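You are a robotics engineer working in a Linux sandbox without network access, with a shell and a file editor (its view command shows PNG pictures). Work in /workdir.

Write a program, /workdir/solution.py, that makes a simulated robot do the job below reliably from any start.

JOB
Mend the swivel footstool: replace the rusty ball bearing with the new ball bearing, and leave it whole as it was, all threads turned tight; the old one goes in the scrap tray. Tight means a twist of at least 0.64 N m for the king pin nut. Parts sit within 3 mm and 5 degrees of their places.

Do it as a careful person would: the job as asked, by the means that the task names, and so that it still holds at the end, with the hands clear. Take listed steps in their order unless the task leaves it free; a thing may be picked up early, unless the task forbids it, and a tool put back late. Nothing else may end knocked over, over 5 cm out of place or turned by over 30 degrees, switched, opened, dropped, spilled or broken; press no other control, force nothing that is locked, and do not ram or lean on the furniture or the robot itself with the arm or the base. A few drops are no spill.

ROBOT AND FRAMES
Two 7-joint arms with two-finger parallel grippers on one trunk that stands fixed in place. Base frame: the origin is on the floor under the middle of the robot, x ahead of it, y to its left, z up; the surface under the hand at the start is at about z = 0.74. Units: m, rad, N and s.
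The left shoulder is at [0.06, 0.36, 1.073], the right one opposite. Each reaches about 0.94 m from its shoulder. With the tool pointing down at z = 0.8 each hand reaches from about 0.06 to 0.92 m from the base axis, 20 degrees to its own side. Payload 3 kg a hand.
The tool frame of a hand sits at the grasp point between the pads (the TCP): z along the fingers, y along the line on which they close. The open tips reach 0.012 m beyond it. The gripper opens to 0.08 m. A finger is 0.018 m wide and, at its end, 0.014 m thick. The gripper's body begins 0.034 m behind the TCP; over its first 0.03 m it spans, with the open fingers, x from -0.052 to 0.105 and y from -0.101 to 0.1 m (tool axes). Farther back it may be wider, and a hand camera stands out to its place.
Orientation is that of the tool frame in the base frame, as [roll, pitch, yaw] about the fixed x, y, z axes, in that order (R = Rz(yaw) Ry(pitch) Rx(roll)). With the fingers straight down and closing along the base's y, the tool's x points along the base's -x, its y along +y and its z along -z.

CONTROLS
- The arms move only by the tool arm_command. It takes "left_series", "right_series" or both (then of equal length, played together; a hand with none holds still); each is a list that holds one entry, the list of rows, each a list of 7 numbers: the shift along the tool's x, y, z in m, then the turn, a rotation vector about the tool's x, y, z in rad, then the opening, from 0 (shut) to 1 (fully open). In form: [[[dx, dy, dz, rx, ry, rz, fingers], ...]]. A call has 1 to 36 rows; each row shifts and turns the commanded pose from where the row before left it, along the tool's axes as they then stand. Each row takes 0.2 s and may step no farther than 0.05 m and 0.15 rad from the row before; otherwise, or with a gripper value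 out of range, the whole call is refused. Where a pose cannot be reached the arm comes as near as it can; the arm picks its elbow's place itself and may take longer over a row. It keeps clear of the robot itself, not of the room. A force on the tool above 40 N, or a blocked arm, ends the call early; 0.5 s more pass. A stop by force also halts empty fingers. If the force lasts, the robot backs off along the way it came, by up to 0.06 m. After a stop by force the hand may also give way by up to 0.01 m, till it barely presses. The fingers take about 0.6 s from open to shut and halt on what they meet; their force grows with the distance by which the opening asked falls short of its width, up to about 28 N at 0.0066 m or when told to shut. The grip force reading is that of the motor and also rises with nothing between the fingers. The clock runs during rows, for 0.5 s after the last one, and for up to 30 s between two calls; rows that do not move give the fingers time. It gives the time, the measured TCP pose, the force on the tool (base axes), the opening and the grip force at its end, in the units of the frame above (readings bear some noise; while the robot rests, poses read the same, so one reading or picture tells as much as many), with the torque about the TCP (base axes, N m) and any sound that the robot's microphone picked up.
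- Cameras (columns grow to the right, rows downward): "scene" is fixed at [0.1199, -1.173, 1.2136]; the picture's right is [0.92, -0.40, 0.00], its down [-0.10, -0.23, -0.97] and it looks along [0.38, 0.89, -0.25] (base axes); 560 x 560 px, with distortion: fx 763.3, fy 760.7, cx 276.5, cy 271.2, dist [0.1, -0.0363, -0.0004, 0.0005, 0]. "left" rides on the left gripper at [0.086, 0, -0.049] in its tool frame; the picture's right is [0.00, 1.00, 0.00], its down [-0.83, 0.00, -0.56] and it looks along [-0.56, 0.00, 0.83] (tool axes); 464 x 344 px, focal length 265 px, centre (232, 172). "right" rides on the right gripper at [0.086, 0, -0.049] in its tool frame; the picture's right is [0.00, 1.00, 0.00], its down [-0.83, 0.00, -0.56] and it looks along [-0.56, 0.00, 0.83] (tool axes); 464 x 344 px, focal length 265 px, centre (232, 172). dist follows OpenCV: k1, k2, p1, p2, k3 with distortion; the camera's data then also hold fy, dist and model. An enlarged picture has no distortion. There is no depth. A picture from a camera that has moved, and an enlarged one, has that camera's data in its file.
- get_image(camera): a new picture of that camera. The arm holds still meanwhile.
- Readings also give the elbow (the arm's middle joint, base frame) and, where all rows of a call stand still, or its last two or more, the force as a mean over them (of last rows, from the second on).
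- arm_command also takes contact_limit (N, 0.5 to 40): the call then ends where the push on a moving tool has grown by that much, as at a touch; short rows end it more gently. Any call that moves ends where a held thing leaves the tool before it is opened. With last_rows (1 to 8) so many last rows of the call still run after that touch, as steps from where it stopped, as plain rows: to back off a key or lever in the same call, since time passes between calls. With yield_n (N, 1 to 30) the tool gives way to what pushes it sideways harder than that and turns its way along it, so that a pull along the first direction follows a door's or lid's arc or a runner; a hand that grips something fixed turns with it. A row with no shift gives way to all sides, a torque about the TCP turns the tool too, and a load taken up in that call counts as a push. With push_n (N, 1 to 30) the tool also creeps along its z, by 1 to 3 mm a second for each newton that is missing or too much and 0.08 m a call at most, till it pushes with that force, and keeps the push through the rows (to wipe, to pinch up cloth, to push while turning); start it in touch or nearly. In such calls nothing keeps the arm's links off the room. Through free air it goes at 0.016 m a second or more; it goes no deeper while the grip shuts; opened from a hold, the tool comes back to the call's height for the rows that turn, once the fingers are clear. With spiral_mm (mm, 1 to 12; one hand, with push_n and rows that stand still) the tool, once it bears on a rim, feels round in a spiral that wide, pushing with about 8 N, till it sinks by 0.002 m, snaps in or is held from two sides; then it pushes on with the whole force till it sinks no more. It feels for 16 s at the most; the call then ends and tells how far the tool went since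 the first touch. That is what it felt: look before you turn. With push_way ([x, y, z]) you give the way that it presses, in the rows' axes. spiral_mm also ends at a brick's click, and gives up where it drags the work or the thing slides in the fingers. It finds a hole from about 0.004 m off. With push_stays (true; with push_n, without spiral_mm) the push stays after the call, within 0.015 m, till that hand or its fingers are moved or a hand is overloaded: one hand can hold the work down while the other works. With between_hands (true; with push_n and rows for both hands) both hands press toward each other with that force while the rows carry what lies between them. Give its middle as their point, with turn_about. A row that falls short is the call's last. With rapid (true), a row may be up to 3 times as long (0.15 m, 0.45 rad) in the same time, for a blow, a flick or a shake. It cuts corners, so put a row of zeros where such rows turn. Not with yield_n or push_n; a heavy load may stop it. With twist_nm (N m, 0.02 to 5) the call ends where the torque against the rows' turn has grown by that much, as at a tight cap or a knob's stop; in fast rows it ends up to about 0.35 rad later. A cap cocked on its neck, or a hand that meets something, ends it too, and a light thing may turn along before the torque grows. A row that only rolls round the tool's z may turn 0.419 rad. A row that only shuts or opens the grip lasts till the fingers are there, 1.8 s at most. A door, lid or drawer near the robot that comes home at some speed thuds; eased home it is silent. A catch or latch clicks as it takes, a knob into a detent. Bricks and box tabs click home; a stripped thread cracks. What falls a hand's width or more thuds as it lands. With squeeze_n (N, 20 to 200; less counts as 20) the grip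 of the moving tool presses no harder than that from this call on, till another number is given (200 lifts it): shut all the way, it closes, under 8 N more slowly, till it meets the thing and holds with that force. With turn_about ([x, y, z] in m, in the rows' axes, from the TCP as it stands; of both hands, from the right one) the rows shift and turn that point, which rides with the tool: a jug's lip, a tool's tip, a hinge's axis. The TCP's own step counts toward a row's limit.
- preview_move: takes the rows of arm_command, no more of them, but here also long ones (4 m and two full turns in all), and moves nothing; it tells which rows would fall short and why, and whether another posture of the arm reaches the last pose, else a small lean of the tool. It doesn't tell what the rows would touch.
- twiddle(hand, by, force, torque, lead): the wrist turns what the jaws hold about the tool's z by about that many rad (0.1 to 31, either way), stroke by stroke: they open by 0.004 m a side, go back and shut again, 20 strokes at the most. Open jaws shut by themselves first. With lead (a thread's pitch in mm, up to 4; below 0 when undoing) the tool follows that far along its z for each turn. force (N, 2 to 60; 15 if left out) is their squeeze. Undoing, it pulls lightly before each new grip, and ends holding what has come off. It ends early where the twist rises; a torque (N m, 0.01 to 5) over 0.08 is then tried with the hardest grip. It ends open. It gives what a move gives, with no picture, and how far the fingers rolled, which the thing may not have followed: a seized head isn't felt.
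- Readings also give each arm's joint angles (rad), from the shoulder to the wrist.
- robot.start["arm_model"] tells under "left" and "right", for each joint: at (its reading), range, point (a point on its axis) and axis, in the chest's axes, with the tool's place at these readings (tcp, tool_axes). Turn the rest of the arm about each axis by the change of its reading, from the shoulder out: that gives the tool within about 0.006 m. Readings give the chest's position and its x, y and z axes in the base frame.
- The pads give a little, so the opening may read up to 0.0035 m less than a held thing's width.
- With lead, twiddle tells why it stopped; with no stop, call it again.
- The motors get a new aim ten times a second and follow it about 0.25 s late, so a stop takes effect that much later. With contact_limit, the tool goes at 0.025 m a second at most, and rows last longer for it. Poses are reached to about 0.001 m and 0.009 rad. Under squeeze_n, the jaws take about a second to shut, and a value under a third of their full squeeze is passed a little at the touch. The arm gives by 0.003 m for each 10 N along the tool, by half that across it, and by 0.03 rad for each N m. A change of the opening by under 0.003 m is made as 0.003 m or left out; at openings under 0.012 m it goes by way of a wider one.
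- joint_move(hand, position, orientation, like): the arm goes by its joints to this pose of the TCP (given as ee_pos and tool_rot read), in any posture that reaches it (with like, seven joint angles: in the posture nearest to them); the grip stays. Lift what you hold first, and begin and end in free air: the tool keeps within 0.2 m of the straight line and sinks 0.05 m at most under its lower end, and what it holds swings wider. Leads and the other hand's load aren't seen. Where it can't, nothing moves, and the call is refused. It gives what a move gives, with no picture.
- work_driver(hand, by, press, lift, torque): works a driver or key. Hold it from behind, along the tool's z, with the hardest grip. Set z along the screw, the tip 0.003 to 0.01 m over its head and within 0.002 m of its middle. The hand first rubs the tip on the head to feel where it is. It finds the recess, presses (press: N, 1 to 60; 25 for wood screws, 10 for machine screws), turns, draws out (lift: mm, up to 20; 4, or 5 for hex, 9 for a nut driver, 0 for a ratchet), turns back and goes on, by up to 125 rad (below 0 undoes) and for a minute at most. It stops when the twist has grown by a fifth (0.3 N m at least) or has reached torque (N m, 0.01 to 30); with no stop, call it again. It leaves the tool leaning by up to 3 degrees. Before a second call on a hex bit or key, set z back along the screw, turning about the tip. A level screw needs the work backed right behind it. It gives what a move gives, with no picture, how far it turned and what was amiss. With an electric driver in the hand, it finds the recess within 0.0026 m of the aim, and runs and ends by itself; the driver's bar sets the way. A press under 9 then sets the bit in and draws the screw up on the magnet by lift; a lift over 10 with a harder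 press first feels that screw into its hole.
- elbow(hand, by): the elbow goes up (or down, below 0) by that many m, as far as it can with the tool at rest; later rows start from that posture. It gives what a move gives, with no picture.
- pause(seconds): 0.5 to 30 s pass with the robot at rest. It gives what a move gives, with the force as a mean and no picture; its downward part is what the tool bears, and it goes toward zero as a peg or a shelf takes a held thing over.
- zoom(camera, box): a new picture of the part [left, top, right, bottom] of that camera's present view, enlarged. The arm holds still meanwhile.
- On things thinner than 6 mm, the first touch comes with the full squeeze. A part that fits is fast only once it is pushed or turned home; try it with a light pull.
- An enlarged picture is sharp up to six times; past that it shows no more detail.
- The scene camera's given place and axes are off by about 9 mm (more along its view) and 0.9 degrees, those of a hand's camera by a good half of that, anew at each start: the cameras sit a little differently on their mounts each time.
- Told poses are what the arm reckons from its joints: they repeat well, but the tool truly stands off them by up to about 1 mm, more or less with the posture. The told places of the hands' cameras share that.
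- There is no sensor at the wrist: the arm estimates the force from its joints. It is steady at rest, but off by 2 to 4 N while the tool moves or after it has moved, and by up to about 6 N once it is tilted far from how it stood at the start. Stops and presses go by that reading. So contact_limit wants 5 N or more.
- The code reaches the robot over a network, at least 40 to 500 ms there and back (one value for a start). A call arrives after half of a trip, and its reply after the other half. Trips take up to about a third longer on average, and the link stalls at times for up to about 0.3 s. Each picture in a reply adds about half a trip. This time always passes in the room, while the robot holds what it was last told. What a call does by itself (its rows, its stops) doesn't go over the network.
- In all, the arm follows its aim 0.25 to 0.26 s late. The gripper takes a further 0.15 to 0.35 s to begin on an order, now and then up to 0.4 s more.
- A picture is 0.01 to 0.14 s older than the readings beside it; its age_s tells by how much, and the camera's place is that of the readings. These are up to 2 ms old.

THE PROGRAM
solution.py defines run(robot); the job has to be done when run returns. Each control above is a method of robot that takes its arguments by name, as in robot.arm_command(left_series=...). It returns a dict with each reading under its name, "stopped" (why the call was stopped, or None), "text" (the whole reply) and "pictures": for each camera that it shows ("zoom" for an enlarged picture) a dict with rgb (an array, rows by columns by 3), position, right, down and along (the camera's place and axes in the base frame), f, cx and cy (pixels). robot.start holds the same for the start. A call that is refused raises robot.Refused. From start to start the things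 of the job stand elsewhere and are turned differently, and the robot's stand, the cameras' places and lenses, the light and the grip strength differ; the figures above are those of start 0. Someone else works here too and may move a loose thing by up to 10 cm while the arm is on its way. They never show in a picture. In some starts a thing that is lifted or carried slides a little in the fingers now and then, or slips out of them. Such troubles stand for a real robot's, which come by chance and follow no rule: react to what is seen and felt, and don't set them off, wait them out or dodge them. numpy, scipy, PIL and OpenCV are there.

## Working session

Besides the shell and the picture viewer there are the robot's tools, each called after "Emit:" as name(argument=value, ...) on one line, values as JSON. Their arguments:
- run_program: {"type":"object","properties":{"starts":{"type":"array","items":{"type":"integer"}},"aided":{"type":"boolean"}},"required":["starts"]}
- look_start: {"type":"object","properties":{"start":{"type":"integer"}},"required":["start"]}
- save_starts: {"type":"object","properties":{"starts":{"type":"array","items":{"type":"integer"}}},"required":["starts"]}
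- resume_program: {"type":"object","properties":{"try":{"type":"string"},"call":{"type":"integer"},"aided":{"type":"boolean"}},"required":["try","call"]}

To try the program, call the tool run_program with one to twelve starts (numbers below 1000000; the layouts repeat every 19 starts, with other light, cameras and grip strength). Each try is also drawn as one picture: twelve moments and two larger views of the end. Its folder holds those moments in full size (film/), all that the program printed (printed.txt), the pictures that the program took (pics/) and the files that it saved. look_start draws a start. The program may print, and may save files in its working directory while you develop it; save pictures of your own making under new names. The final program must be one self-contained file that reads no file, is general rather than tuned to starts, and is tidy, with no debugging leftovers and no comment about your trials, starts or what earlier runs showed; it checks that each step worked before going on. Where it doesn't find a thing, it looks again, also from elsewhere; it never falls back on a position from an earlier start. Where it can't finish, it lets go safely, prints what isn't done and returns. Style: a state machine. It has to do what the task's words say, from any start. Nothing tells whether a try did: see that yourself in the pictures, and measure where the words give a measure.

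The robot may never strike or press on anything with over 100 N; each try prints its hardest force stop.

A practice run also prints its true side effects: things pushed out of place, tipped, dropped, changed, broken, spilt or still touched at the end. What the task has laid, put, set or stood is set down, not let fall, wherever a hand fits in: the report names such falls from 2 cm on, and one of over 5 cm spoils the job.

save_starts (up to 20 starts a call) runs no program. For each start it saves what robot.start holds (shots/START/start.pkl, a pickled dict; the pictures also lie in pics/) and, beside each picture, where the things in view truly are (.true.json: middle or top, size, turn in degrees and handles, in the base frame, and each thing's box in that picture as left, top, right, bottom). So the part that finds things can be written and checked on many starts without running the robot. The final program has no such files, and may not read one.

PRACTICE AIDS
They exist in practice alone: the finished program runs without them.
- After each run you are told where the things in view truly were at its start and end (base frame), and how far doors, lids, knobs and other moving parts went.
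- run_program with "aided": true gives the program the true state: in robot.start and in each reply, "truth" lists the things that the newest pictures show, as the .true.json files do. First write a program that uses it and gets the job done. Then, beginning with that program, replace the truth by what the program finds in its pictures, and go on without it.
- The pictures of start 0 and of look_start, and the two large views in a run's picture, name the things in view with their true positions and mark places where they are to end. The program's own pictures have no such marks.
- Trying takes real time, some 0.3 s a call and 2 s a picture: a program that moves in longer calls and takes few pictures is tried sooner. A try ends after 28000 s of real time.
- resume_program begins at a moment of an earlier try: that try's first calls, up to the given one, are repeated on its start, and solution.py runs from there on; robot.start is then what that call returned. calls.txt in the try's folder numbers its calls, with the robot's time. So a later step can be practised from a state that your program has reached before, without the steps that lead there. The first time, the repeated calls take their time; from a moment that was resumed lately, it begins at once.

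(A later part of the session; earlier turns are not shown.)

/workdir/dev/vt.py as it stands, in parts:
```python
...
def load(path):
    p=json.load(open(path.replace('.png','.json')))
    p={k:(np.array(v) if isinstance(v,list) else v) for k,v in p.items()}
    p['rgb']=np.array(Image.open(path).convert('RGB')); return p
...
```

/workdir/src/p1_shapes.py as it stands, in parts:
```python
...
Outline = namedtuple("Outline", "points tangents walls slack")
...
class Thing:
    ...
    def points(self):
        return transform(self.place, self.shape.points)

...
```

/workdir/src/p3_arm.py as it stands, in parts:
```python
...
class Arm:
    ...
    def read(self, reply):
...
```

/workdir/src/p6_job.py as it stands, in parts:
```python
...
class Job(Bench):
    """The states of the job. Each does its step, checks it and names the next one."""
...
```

View /tmp/a.png

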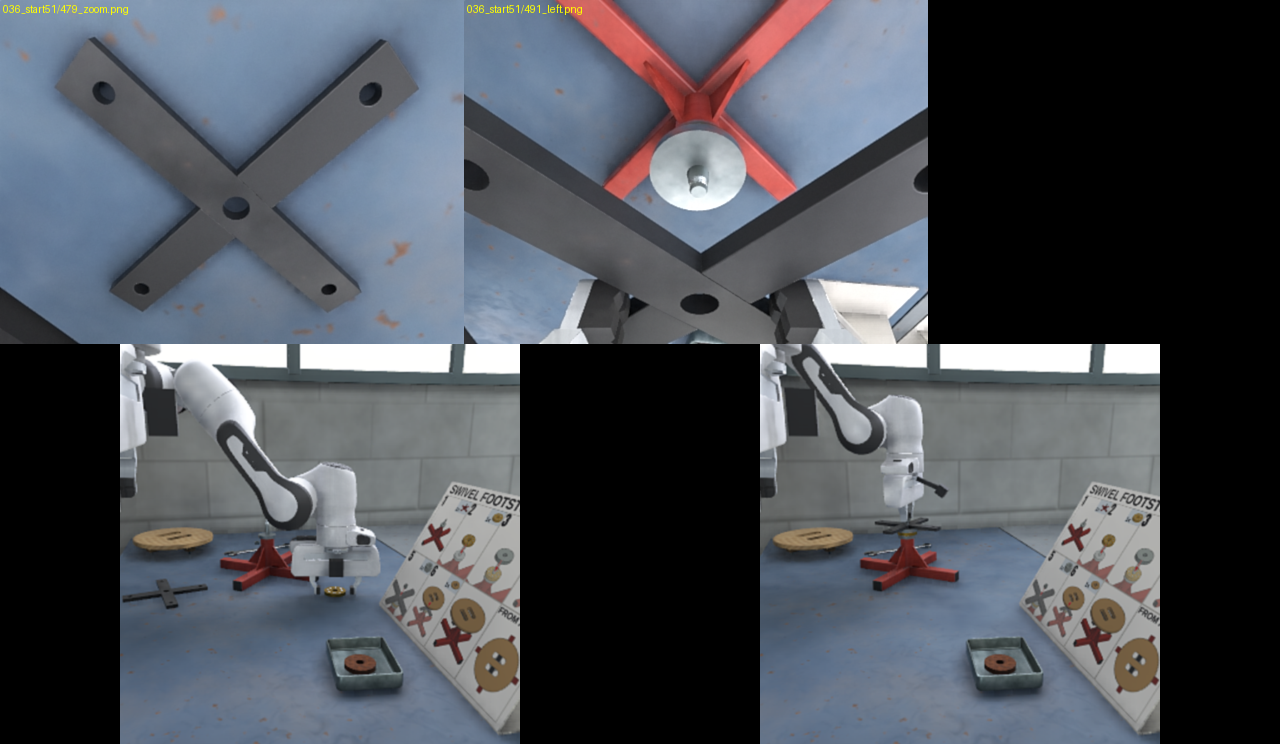

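```bash
cd /workdir && cat dev/J.py; cat > dev/S.py <<'E'
"""Offline job from a saved state: S.job(run, call)."""
import pickle, sys, io, glob, numpy as np, cv2, types
src=''.join(open(f).read() for f in sorted(glob.glob('/workdir/src/p[0-9]*.py')))
src='\n'.join(l for l in src.splitlines() if not l.endswith('#dbg'))
M=types.ModuleType('M'); exec(compile(src,'src','exec'),M.__dict__)
class R:
    class Refused(Exception): pass
    def __init__(s,start): s.start=start
    def pause(s,**k): return s.start
    def get_image(s,camera): return s.start
def job(run,call):
    d='/workdir/runs/'+run
    j=M.Job(R(pickle.load(open(d+'/start.pkl','rb'))))
    objs={**{'T'+t.name:t for t in j.things+[j.base]},**{'A'+a.side:a for a in j.arms},**{'C'+a.side:a.camera for a in j.arms},'table':j.table,'job':j}
    class U(pickle.Unpickler):
        def persistent_load(s,k): return objs[k]
    name,data=U(open(d+'/state_%d.pkl'%call,'rb')).load()
    for k,v in data.items(): objs[k].__dict__.update(v)
    j.spanner.shape,j.spanner.detail=M.Outline(*j.spanner.shape),M.Outline(*j.spanner.detail)
    j.state=name
    return j
def draw(j,marks=()):
    im=np.zeros((*j.table.bare.shape,3),np.uint8); im[j.table.low]=(60,60,120); im[j.table.bare]=(120,120,120)
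    im=cv2.resize(im,None,fx=3,fy=3,interpolation=cv2.INTER_NEAREST)
    def px(p): return (int((p[1]+0.7)/0.005*3),int((p[0]-0.1)/0.005*3))
    for t in j.things+[j.base]:
        if t.place is not None:
            for p in t.points(): cv2.circle(im,px(p),1,(0,255,255),-1)
    for p in marks: cv2.circle(im,px(p),2,(0,0,255),-1)
    return im[::-1,::-1].copy()
E
python3 - <<'E'
import sys; sys.path.insert(0,'/workdir/dev')
import S,cv2,numpy as np
a=S.draw(S.job('036_start50',260)); b=S.draw(S.job('036_start54',253))
cv2.imwrite('/tmp/a.png',np.vstack([a,b]))
E
```

```text
exec(open('/workdir/dev/T.py').read())
class R:
    Refused=RuntimeError
    def pause(s,**k): return s.start
    def get_image(s,**k): return s.start
def job(n):
    r=R(); r.start=pickle.load(open(f'/workdir/shots/{n}/start.pkl','rb')); j=Job(r)
    tr=json.load(open(glob.glob(f'/workdir/shots/{n}/**/*scene.true.json',recursive=True)[0]))
    tr=tr if isinstance(tr,list) else tr['things']
    s=[t for t in tr if t['name']=='round wooden seat'][0]
    j.stool=pose(*s['centre'][:2],0.8846); j.base.place=pose(*s['centre'][:2],0.77,radians(s['yaw']))
    j.cross.place=j.seat_of(j.cross,bearing_to(j.stool[:3,3],j.right.shoulder)); j.nut.place=j.seat_of(j.nut,0)
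    return j
class D:
    def __getattr__(s,k): return lambda *a:None
DBG=D(); log=lambda *a:None
```

View /tmp/a.png

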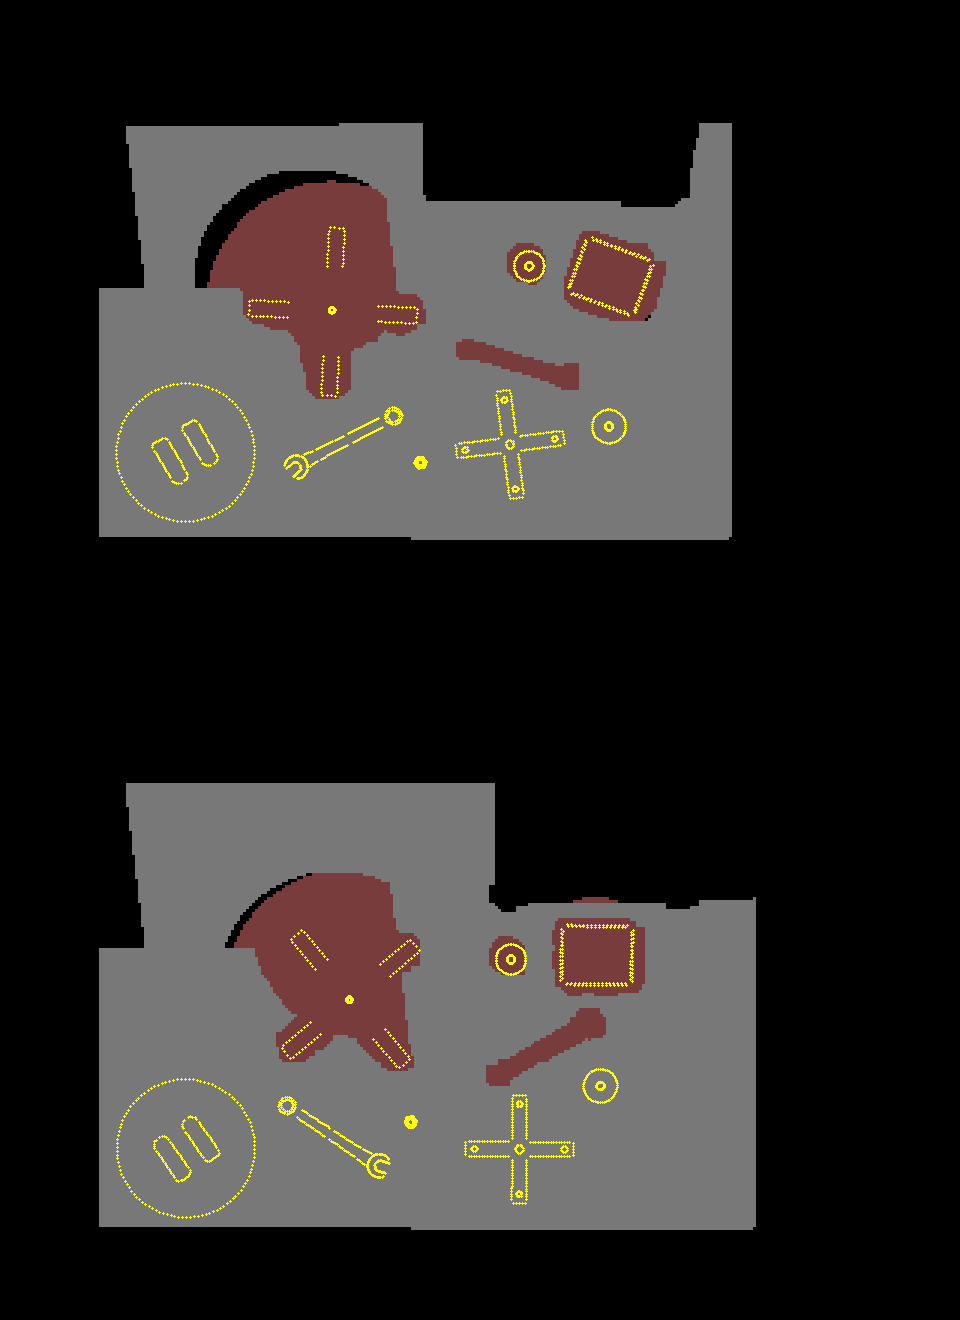

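```bash
cd /workdir && grep -E "steady|press|STOP|twists|SETBACK|ELBOW|strokes" runs/036_start57/log.txt | cut -c1-250; echo; grep -E "steady|press|STOP|twists|SETBACK|ELBOW|strokes|SHORT|REACH" runs/036_start46/log.txt | cut -c1-300; echo; grep -E "cross|SETBACK|base" runs/036_start58/log.txt | cut -c1-200
```

```text
 197.4 p47 strokes [(-46, 45), (14, 45)] failed 0
 201.3 p48 strokes [(-46, 45), (14, 45)] failed 0
 223.3 p50 steady True (525.6 105.1 890.0|44.9° t38.0) (524.6 104.5 890.8|45.0° t38.0) 0.46615525931397905
 226.1 p50 press [-2.8 -2.5 32.4] [ 3.91  4.82 34.  ] (525.0 104.8 887.3|44.9° t39.1) (524.4 103.9 870.9|44.9° t38.0)
 227.2 p50 press [ 4.3  3.3 31. ] [ 3.91  4.82 34.  ] (524.9 104.8 887.4|44.9° t39.5) (522.0 101.6 870.0|44.9° t38.0)
 228.2 p50 press [ 3.8  2.6 34.3] [ 3.91  4.82 34.  ] (524.8 104.7 887.2|44.9° t39.6) (521.8 101.4 868.2|44.9° t38.0)
 242.7 p50 twists [0.   0.44 1.53 1.59 1.54 1.2  1.09 0.89 0.68 0.49 0.29 0.28 0.22 0.21 0.27] to 45.0° right [ 5.9  4.2 32.9] widths [0.  0.7 0.7 0.7 1.1 0.7 0.7 0.4 0.4 0.  0.  0.  0.  0. ]
 476.2 p58 left STOP it has come off its thread and is still held (580.2 162.5 899.7|80.8° t0.5) [-0.7  0.1  0.1]
 895.0 p93 left STOP the twist at the wrist rose to the torque asked for (580.2 161.9 890.2|-56.3° t0.1) [-0.9 -1.3  1.2]
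1002.7 p109 strokes [(-36, -16), (24, -50)] failed 0
1007.0 p110 strokes [(24, -50), (-36, -14)] failed 0
1027.1 p112 ELBOW right 0.203 (467.9 47.6 959.7|44.8° t38.0) [-0.923, -0.696, 1.78, 2.32, 1.763, 0.454, -1.236]
1028.4 p112 ELBOW right 0.215 (525.5 104.3 899.2|44.8° t37.9) [-1.239, -0.935, 2.014, 2.03, 1.869, 0.527, -1.208]
1030.6 p112 ELBOW right 0.217 (525.6 103.8 889.6|44.9° t38.0) [-1.25, -0.955, 2.028, 2.023, 1.901, 0.527, -1.227]
1030.6 p112 steady True (525.6 103.8 889.6|44.9° t38.0) (525.2 104.0 890.6|44.9° t38.0) 0.46620376549442266
1033.4 p112 right STOP stopped in row 11 (right hand): the force on the tool passed its limit at 40 N (the readings are from after the stop); the commanded pose is now the m (525.6 103.0 888.7|44.9° t39.0) [-1.2  1.   5.6]
1033.4 p112 ELBOW right 0.218 (525.6 103.0 888.7|44.9° t39.0) [-1.246, -0.962, 2.025, 2.026, 1.943, 0.529, -1.257]
1037.9 p112 SETBACK the right arm was stopped: stopped in row 11 (right hand): the force on the tool passed its limit at 40 N (the readings are from after the stop); the commanded pose is now the measured one 
1039.3 p112 ELBOW right 0.218 (526.9 103.5 896.7|44.8° t38.9) [-1.239, -0.951, 2.012, 2.03, 1.915, 0.531, -1.239]
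1040.8 p112 ELBOW right 0.187 (420.1 -1.5 967.0|44.8° t38.9) [-0.628, -0.593, 1.566, 2.522, 1.84, 0.379, -1.354]
1041.8 p113 strokes [(-36, -16), (24, -50)] failed 1
1048.8 p114 strokes [(-36, -16), (24, -50)] failed 1
1067.7 p116 ELBOW right 0.218 (470.7 47.2 959.4|44.7° t37.8) [-0.913, -0.768, 1.752, 2.318, 1.777, 0.513, -1.211]
1068.6 p116 ELBOW right 0.217 (468.8 47.4 961.1|45.2° t38.4) [-0.904, -0.761, 1.745, 2.323, 1.792, 0.511, -1.234]
1070.0 p116 ELBOW right 0.223 (525.6 102.9 898.1|44.9° t37.9) [-1.216, -0.977, 1.983, 2.035, 1.887, 0.562, -1.196]
1072.1 p116 ELBOW right 0.224 (525.2 103.4 889.5|45.0° t38.0) [-1.225, -0.993, 1.995, 2.03, 1.915, 0.562, -1.21]
1072.1 p116 steady True (525.2 103.4 889.5|45.0° t38.0) (525.2 103.9 890.6|44.9° t38.0) 0.4662096105635227
1074.8 p116 ELBOW right 0.225 (524.8 102.4 887.1|44.9° t38.8) [-1.227, -1.0, 1.998, 2.03, 1.953, 0.559, -1.239]
1074.8 p116 press [-1.2  1.  39.9] [ 1.58  1.95 34.  ] (524.8 102.4 887.1|44.9° t38.8) (524.8 103.0 871.2|45.0° t38.0)
1076.0 p116 ELBOW right 0.226 (524.8 102.3 887.3|44.9° t38.7) [-1.225, -1.0, 1.998, 2.03, 1.95, 0.559, -1.236]
1076.0 p116 press [ 1.9  3.1 31. ] [ 1.58  1.95 34.  ] (524.8 102.3 887.3|44.9° t38.7) (524.2 102.3 874.7|45.0° t38.0)
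1077.0 p116 ELBOW right 0.226 (524.8 102.3 887.2|44.9° t38.8) [-1.225, -1.0, 1.998, 2.03, 1.955, 0.559, -1.239]
1077.0 p116 press [ 1.4  3.1 35.1] [ 1.58  1.95 34.  ] (524.8 102.3 887.2|44.9° t38.8) (524.4 102.6 872.9|45.0° t38.0)
1085.7 p116 twists [0.   0.38 0.91 1.06 0.99 1.03 1.02 1.22 1.25] to 17.2° right [ 1.   4.3 35.3] widths [0.  0.  0.  0.  0.  0.  0.4 0.4]
1093.8 p117 ELBOW right 0.225 (524.7 102.2 896.4|44.8° t38.3) [-1.211, -0.984, 1.979, 2.039, 1.911, 0.564, -1.206]
1095.4 p117 ELBOW right 0.207 (418.2 -3.4 966.6|44.2° t38.5) [-0.614, -0.67, 1.552, 2.538, 1.834, 0.438, -1.3]
1156.3 p123 ELBOW right -0.240 (359.7 -449.9 1060.5|0.0° t0.1) [-2.498, 1.094, 2.342, 2.721, -0.703, 1.401, 0.344]

  94.7 p30 left STOP stopped in row 7 (left hand): the held thing left the tool; the commanded pose is now the measured one (588.7 230.0 928.0|-41.8° t0.3) [-0.5  2.4 -0.5]
  94.7 p30 SETBACK the seat slipped out of the fingers 
 231.7 p49 strokes [(46, 25), (-14, 45)] failed 0
 239.4 p50 strokes [(46, 25), (-14, 45)] failed 0
 262.4 p52 steady True (535.8 169.6 889.3|48.0° t38.1) (535.8 170.4 891.1|48.1° t38.0) 0.5207436764201759
 265.2 p52 press [-10.5  -8.2  36.2] [-6.26 -8.45 34.  ] (536.0 169.1 886.8|48.1° t38.6) (537.5 171.5 870.5|48.0° t38.1)
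 266.2 p52 press [-8.5 -7.8 34.4] [-6.26 -8.45 34.  ] (535.9 169.2 886.8|47.9° t38.6) (536.9 170.8 871.8|48.0° t38.1)
 267.2 p52 press [-6.6 -5.7 34.1] [-6.26 -8.45 34.  ] (535.9 169.1 886.8|47.9° t38.7) (536.7 170.6 872.0|48.0° t38.1)
 272.1 p52 REACH left (563.3 309.2 892.1|106.1° t1.6) (570.6 311.0 893.0|101.6° t1.8) ['row 1 (row 1: the arm would meet the other arm; short by 0.005 m and 0.052 rad)']
 272.9 p52 REACH left (558.6 307.5 892.1|109.6° t1.6) (570.6 311.0 893.0|101.6° t1.7) ['row 1 (row 1: the arm would meet the other arm; short by 0.005 m and 0.052 rad)']
 272.9 p52 SHORT left (558.6 307.5 892.1|109.6° t1.6) (570.6 311.0 893.0|101.6° t1.7) [0.374, 0.194, -0.269, 2.346, 0.038, 0.618, 1.852]
 277.5 p52 SETBACK the left arm fell short of its way 
 282.3 p53 strokes [(47, 25), (-13, 45)] failed 1
 291.3 p55 strokes [(55, 18), (-5, 45)] failed 1
 318.4 p57 steady True (531.9 178.3 889.5|48.6° t38.3) (531.8 177.7 891.1|48.7° t38.0) 0.5236250228945841
 321.0 p57 press [ -5.9 -10.4  32.7] [-0.85 -1.44 34.  ] (531.6 177.8 886.9|48.6° t39.0) (532.2 178.6 871.8|48.6° t38.3)
 322.2 p57 press [ 2.4 -0.7 31.5] [-0.85 -1.44 34.  ] (531.5 177.7 886.9|48.7° t39.4) (529.9 176.1 871.0|48.6° t38.3)
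 323.2 p57 press [-0.3 -2.9 34.7] [-0.85 -1.44 34.  ] (531.5 177.7 886.8|48.7° t39.4) (530.5 176.8 869.6|48.6° t38.3)
 338.4 p57 twists [0.   1.1  1.2  1.26 0.98 0.68 0.56 0.36 0.18 0.07 0.21 0.21 0.17 0.07 0.16] to 45.0° right [-3.9 -3.9 35.2] widths [0.  0.4 0.4 0.4 0.4 0.4 0.  0.  0.  0.  0.  0.  0.  0. ]
 593.5 p67 left STOP it has come off its thread and is still held (581.7 239.8 899.9|126.9° t0.4) [-1.5  0.9  0. ]
 697.5 p78 ELBOW left 0.191 (358.4 448.4 1062.6|0.3° t0.4) [0.469, -0.974, -0.668, 2.744, -0.567, 1.299, 0.223]
 698.6 p78 ELBOW left 0.191 (360.6 449.9 1060.4|-0.3° t0.4) [0.476, -0.956, -0.681, 2.733, -0.564, 1.299, 0.209]
1028.6 p102 left STOP the twist at the wrist rose to the torque asked for (582.3 238.2 889.0|-30.1° t0.1) [-1.3  0.9  1.6]
1047.3 p106 strokes [(23, -50), (-37, -14)] failed 0
1051.3 p107 strokes [(23, -50), (-37, -14)] failed 0
1072.0 p109 steady True (535.9 173.9 889.1|48.3° t38.1) (535.2 173.3 890.9|48.3° t38.0) 0.5225136154153112
1074.8 p109 press [-5.4 -7.8 28.1] [ 0.76  0.34 34.  ] (535.6 173.2 886.8|48.3° t39.0) (535.6 173.5 870.5|48.3° t38.1)
1076.2 p109 press [ 1.   0.9 30.8] [ 0.76  0.34 34.  ] (535.5 173.1 886.6|48.2° t39.6) (533.6 170.7 867.0|48.3° t38.1)
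1077.2 p109 press [ 1.  -0.1 33.9] [ 0.76  0.34 34.  ] (535.4 173.1 886.5|48.3° t39.8) (533.7 170.9 865.1|48.3° t38.1)
1086.3 p109 twists [0.   0.39 0.53 0.67 0.81 0.84 0.76 1.22 1.35] to 22.3° right [-1.6  0.5 34.3] widths [0. 0. 0. 0. 0. 0. 0. 0.]
1102.4 p110 ELBOW right -0.277 (359.0 -449.4 1060.8|0.0° t0.3) [0.791, -1.23, -0.876, 2.7, -0.81, 1.532, 0.456]
1103.4 p110 ELBOW right -0.276 (360.3 -449.8 1059.8|0.0° t0.3) [0.787, -1.23, -0.878, 2.704, -0.819, 1.524, 0.456]

 160.0 p41 sight left base (569.7 247.0 769.6|4.6° t0.5) q0.58 off [-2.6  0.3 -0.4] TRUE(572 247 812 5.0° tilt 0)
 161.9 p42 sight left cross (572.4 246.3 875.8|-39.5° t0.1) q0.86 off [ 0.1 -0.4  0.1] TRUE(573 246 871 -40.0° tilt 0)
 550.2 p61 sight left cross (571.2 244.2 876.1|-39.2° t0.1) q0.91 off [-1.4 -0.   0.3] TRUE(571 244 871 -39.0° tilt 0)
 561.4 p61 closed on cross 0.0511 25.6 (-0.3 0.6 -5.1|-45.1° t0.1) [ 0.3 -0.1  0.5]
 570.3 p62 grip cross (0.1 0.3 -5.3|-44.8° t0.1) q0.85 slide [ 0.3 -0.3 -0.2] -0.0° w 0.0515 TRUE(370 80 782 -87.0° tilt 0)
 574.6 p62 set down cross False 1.0 (370.2 80.6 748.0|-87.1° t0.0)
 579.5 p63 sight left cross (370.2 80.8 749.0|-87.3° t0.3) q0.94 off [-0.2 -0.   1. ] TRUE(370 81 744 -87.0° tilt 0)
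 763.6 p82 sight left cross (370.0 81.0 749.1|-87.4° t0.3) q0.85 off [-0.2  0.2  1.1] TRUE(370 81 744 -87.0° tilt 0)
 770.3 p82 closed on cross 0.0515 25.9 (-0.1 0.3 -5.1|-135.1° t0.2) [ 1.7 -0.6  0. ]
 777.7 p83 grip cross (-0.0 0.0 -4.1|-134.9° t0.3) q0.83 slide [ 0.  -0.3  1. ] 0.1° w 0.0515 TRUE(573 245 941 -39.0° tilt 0)
 793.9 p85 sight left cross (572.5 244.6 876.2|-39.0° t0.1) q0.92 off [0.2 0.1 0.1] TRUE(572 245 871 -39.0° tilt 0)
1005.7 p95 sight left cross (572.2 244.2 875.9|-39.0° t0.1) q0.88 off [0.2 0.5 0.2] TRUE(572 244 871 -39.0° tilt 0)
1171.6 p109 sight left base (568.1 243.9 769.2|5.0° t0.4) q0.57 off [-2.9  0.7 -0.8] TRUE(570 244 812 5.0° tilt 0)
1174.4 p110 sight left cross (571.2 243.4 875.9|-40.1° t0.0) q0.89 off [0.2 0.1 0.2] TRUE(571 244 871 -40.0° tilt 0)
```

```bash
cd /workdir && grep -hE "twists" runs/036_*/log.txt | cut -c1-220; grep -h " press " runs/036_*/log.txt | awk 'NR%3==0' | cut -c1-90
```

```text
 254.6 p49 twists [0.   0.94 1.31 1.39 1.24 0.97 0.73 0.52 0.31 0.07 0.08 0.1  0.14 0.08 0.09] to 45.0° right [-3.4 -4.9 33. ] widths [0.  0.2 0.2 0.2 0.2 0.2 0.2 0.  0.  0.  0.  0.  0.  0. ]
1059.6 p105 twists [0.   0.55 0.76 0.94 1.06 1.12 0.98 1.58] to 17.2° right [ 0.8  4.1 33.6] widths [0.  0.2 0.2 0.2 0.2 0.2 0.2]
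 256.1 p50 twists [ 0.    0.57  1.34  1.13  1.11  1.12  0.9   0.81  0.37  0.03  0.06  0.23  0.16  0.01 -0.02] to 45.0° right [ 0.3 -3.4 32.6] widths [0.  0.1 0.1 0.1 0.1 0.1 0.  0.  0.  0.  0.  0.  0.  0. ]
1044.7 p103 twists [0.   0.54 0.88 0.69 0.85 0.9  1.12 0.99 1.3  1.45] to 20.6° right [ 4.2  5.7 31.9] widths [0. 0. 0. 0. 0. 0. 0. 0. 0.]
 338.4 p57 twists [0.   1.1  1.2  1.26 0.98 0.68 0.56 0.36 0.18 0.07 0.21 0.21 0.17 0.07 0.16] to 45.0° right [-3.9 -3.9 35.2] widths [0.  0.4 0.4 0.4 0.4 0.4 0.  0.  0.  0.  0.  0.  0.  0. ]
1086.3 p109 twists [0.   0.39 0.53 0.67 0.81 0.84 0.76 1.22 1.35] to 22.3° right [-1.6  0.5 34.3] widths [0. 0. 0. 0. 0. 0. 0. 0.]
 257.8 p47 twists [0.   0.8  1.27 1.65 1.48 1.26 0.89 0.68 0.43 0.14 0.06 0.2  0.36 0.01 0.08] to 45.0° right [-2.4 -5.7 34.2] widths [0.  0.  0.  0.4 0.  0.  0.  0.  0.  0.  0.  0.  0.  0. ]
1091.8 p97 twists [0.   0.23 0.81 0.64 0.69 1.2  1.   1.23 1.09 1.35] to 22.3° right [-4.8 -1.7 33.6] widths [0. 0. 0. 0. 0. 0. 0. 0. 0.]
 218.0 p47 twists [0.   1.07 1.47 1.51 1.41 1.01 0.98 0.67 0.39 0.36] to 28.8° right [-4.2 -5.5 31.9] widths [0.  0.3 0.3 0.3 0.3 0.3 0.  0.  0. ]
 918.3 p91 twists [0.   0.38 0.7  0.79 0.98 1.13 1.08 1.29 1.35] to 20.6° right [-4.1 -1.1 32.5] widths [0.  0.  0.  0.  0.3 0.3 0.3 0.3]
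 264.3 p51 twists [0.   0.8  1.13 1.45 1.36 1.04 0.8  0.7  0.62] to 25.2° right [-1.4 -6.3 34.2] widths [0.  0.  0.  0.2 0.  0.  0.  0. ]
 330.2 p56 twists [0.   0.59 0.63 0.42 0.37 0.37 0.5  0.56 0.33 0.26 0.21 0.42 0.13 0.31 0.39] to 45.0° right [ 3.5  1.9 34.1] widths [0. 0. 0. 0. 0. 0. 0. 0. 0. 0. 0. 0. 0. 0.]
1156.1 p110 twists [0.   0.7  0.82 0.68 0.76 1.1  1.15 1.38] to 18.9° right [-4.3 -2.1 33.1] widths [0.2 0.2 0.2 0.2 0.2 0.2 0.2]
 291.4 p49 twists [0.   0.91 1.27 1.12 0.91 0.93 0.72 0.38 0.15 0.02 0.2  0.17] to 36.0° right [ 0.3 -1.2 32.4] widths [0. 0. 0. 0. 0. 0. 0. 0. 0. 0. 0.]
1103.0 p97 twists [0.   0.48 0.86 1.   1.06 1.06 1.15 1.13 1.34] to 17.2° right [ 1.5  4.2 33.3] widths [0. 0. 0. 0. 0. 0. 0. 0.]
 254.1 p47 twists [0.   0.34 1.46 1.46 1.3  0.91 0.98 0.68 0.55 0.37 0.19 0.12 0.18 0.12] to 43.2° right [-0.8 -3.7 32.2] widths [0. 0. 0. 0. 0. 0. 0. 0. 0. 0. 0. 0. 0.]
 223.7 p47 twists [0.   0.48 1.36 1.29 1.36 1.03 0.85 0.76 0.46 0.34 0.14 0.18 0.13 0.15 0.09] to 45.0° right [ 0.8 -1.3 32.6] widths [0.  0.  0.2 0.  0.  0.  0.  0.  0.  0.  0.  0.  0.  0. ]
 968.4 p93 twists [0.   0.37 0.73 0.9  0.93 0.94 1.08 1.25 1.24] to 18.9° right [-1.  -0.4 33.1] widths [0.  0.  0.  0.  0.  0.  0.  0.2]
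 247.6 p49 twists [0.   0.99 1.5  1.45 1.21 1.12 0.89 0.44 0.42 0.29 0.1  0.13 0.16 0.1  0.13] to 45.0° right [-1.6 -6.3 31.6] widths [0.  0.2 0.2 0.2 0.2 0.2 0.  0.  0.  0.  0.  0.  0.  0. ]
1101.5 p118 twists [0.   0.06 0.67 0.77 0.95 0.94 1.1  1.13 1.25 1.37] to 22.3° right [ 1.9  1.2 33.3] widths [0.  0.  0.  0.  0.  0.2 0.2 0.2 0.2]
 242.7 p50 twists [0.   0.44 1.53 1.59 1.54 1.2  1.09 0.89 0.68 0.49 0.29 0.28 0.22 0.21 0.27] to 45.0° right [ 5.9  4.2 32.9] widths [0.  0.7 0.7 0.7 1.1 0.7 0.7 0.4 0.4 0.  0.  0.  0.  0. ]
1085.7 p116 twists [0.   0.38 0.91 1.06 0.99 1.03 1.02 1.22 1.25] to 17.2° right [ 1.   4.3 35.3] widths [0.  0.  0.  0.  0.  0.  0.4 0.4]
 287.5 p50 twists [0.   0.36 1.57 1.48 1.33 1.17 0.97 0.8  0.65 0.38 0.38 0.36 0.43 0.28] to 41.4° right [-3.3 -5.8 32.5] widths [0.  0.  0.4 0.4 0.  0.  0.  0.  0.  0.  0.  0.  0. ]
1075.4 p100 twists [0.   0.41 0.8  0.97 1.02 1.09 1.13 1.21 1.27] to 18.0° right [-6.  -3.2 33.4] widths [0. 0. 0. 0. 0. 0. 0. 0.]
 239.4 p49 press [-4.2 -4.1 33.3] [-5.52 -2.55 34.  ] (721.0 120.6 887.5|36.1° t39.6) (719
1050.7 p105 press [ 2.2  0.3 33.8] [ 2.7  2.7 34. ] (719.7 119.9 887.1|35.9° t40.1) (716.7
 240.9 p50 press [-0.3 -3.5 32.9] [-1.1  -3.07 34.  ] (710.5 243.2 887.2|42.8° t46.3) (709
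1034.5 p103 press [ 4.6  5.  31.9] [ 3.82  5.63 34.  ] (709.3 243.6 887.4|43.0° t46.9) (70
 267.2 p52 press [-6.6 -5.7 34.1] [-6.26 -8.45 34.  ] (535.9 169.1 886.8|47.9° t38.7) (536
 323.2 p57 press [-0.3 -2.9 34.7] [-0.85 -1.44 34.  ] (531.5 177.7 886.8|48.7° t39.4) (530
1077.2 p109 press [ 1.  -0.1 33.9] [ 0.76  0.34 34.  ] (535.4 173.1 886.5|48.3° t39.8) (53
 239.0 p47 press [-2.3 -5.4 33.5] [-2.17 -2.12 34.  ] (591.3 289.1 887.2|50.8° t39.4) (590
1079.2 p97 press [-2.3 -2.9 33.5] [-3.96 -2.67 34.  ] (592.1 287.5 887.2|50.7° t39.6) (591
 206.9 p47 press [-4.5 -5.1 32.5] [-6.28 -5.26 34.  ] (631.4 285.2 887.6|48.5° t39.3) (631
 909.0 p91 press [-2.  -1.3 32.2] [-3.86 -2.42 34.  ] (631.9 285.3 887.3|48.7° t39.7) (630
 254.6 p51 press [-2.3 -6.4 35. ] [-3.17 -4.85 34.  ] (532.5 194.7 887.3|49.3° t39.2) (533
 314.3 p56 press [ 3.3  3.2 34.4] [ 3.64  6.13 34.  ] (533.1 192.9 886.8|49.6° t39.9) (530
1147.6 p110 press [-3.  -4.6 33.5] [-3.29 -3.59 34.  ] (532.9 196.1 887.1|49.9° t39.5) (53
 276.8 p49 press [-1.7 -0.7 31.9] [-4.   -2.05 34.  ] (740.2 232.1 886.8|41.1° t53.8) (739
1091.0 p97 press [ 2.1  3.5 33.7] [ 5.17  6.31 34.  ] (737.0 228.9 886.3|41.2° t53.8) (734
 237.7 p47 press [-2.8 -3.4 33.6] [-2.84 -2.57 34.  ] (582.4 257.0 887.5|49.7° t39.4) (581
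1045.6 p97 press [-3.  -4.8 33.6] [-2.98 -3.78 34.  ] (583.3 255.8 887.0|49.8° t39.3) (582
 207.7 p47 press [-0.1 -1.3 32.4] [-2.86 -2.73 34.  ] (670.1 312.0 887.3|48.2° t53.9) (667
 958.7 p93 press [-2.6 -3.2 33.5] [-0.62 -2.23 34.  ] (661.8 316.2 886.8|48.3° t54.0) (660
 233.2 p49 press [-1.3 -4.8 32. ] [-2.59 -4.96 34.  ] (738.0 186.4 887.9|39.0° t39.7) (737
1091.8 p118 press [ 3.2  0.4 33.5] [ 5.83  3.03 34.  ] (737.3 185.4 887.7|39.1° t40.0) (73
 228.2 p50 press [ 3.8  2.6 34.3] [ 3.91  4.82 34.  ] (524.8 104.7 887.2|44.9° t39.6) (521
1077.0 p116 press [ 1.4  3.1 35.1] [ 1.58  1.95 34.  ] (524.8 102.3 887.2|44.9° t38.8) (52
 271.3 p50 press [-3.9 -5.7 34. ] [-4.59 -4.7  34.  ] (522.0 185.8 887.1|49.7° t39.4) (521
1065.3 p100 press [-4.  -4.4 33.4] [-4.13 -4.38 34.  ] (521.0 181.2 887.0|50.0° t39.1) (52
```

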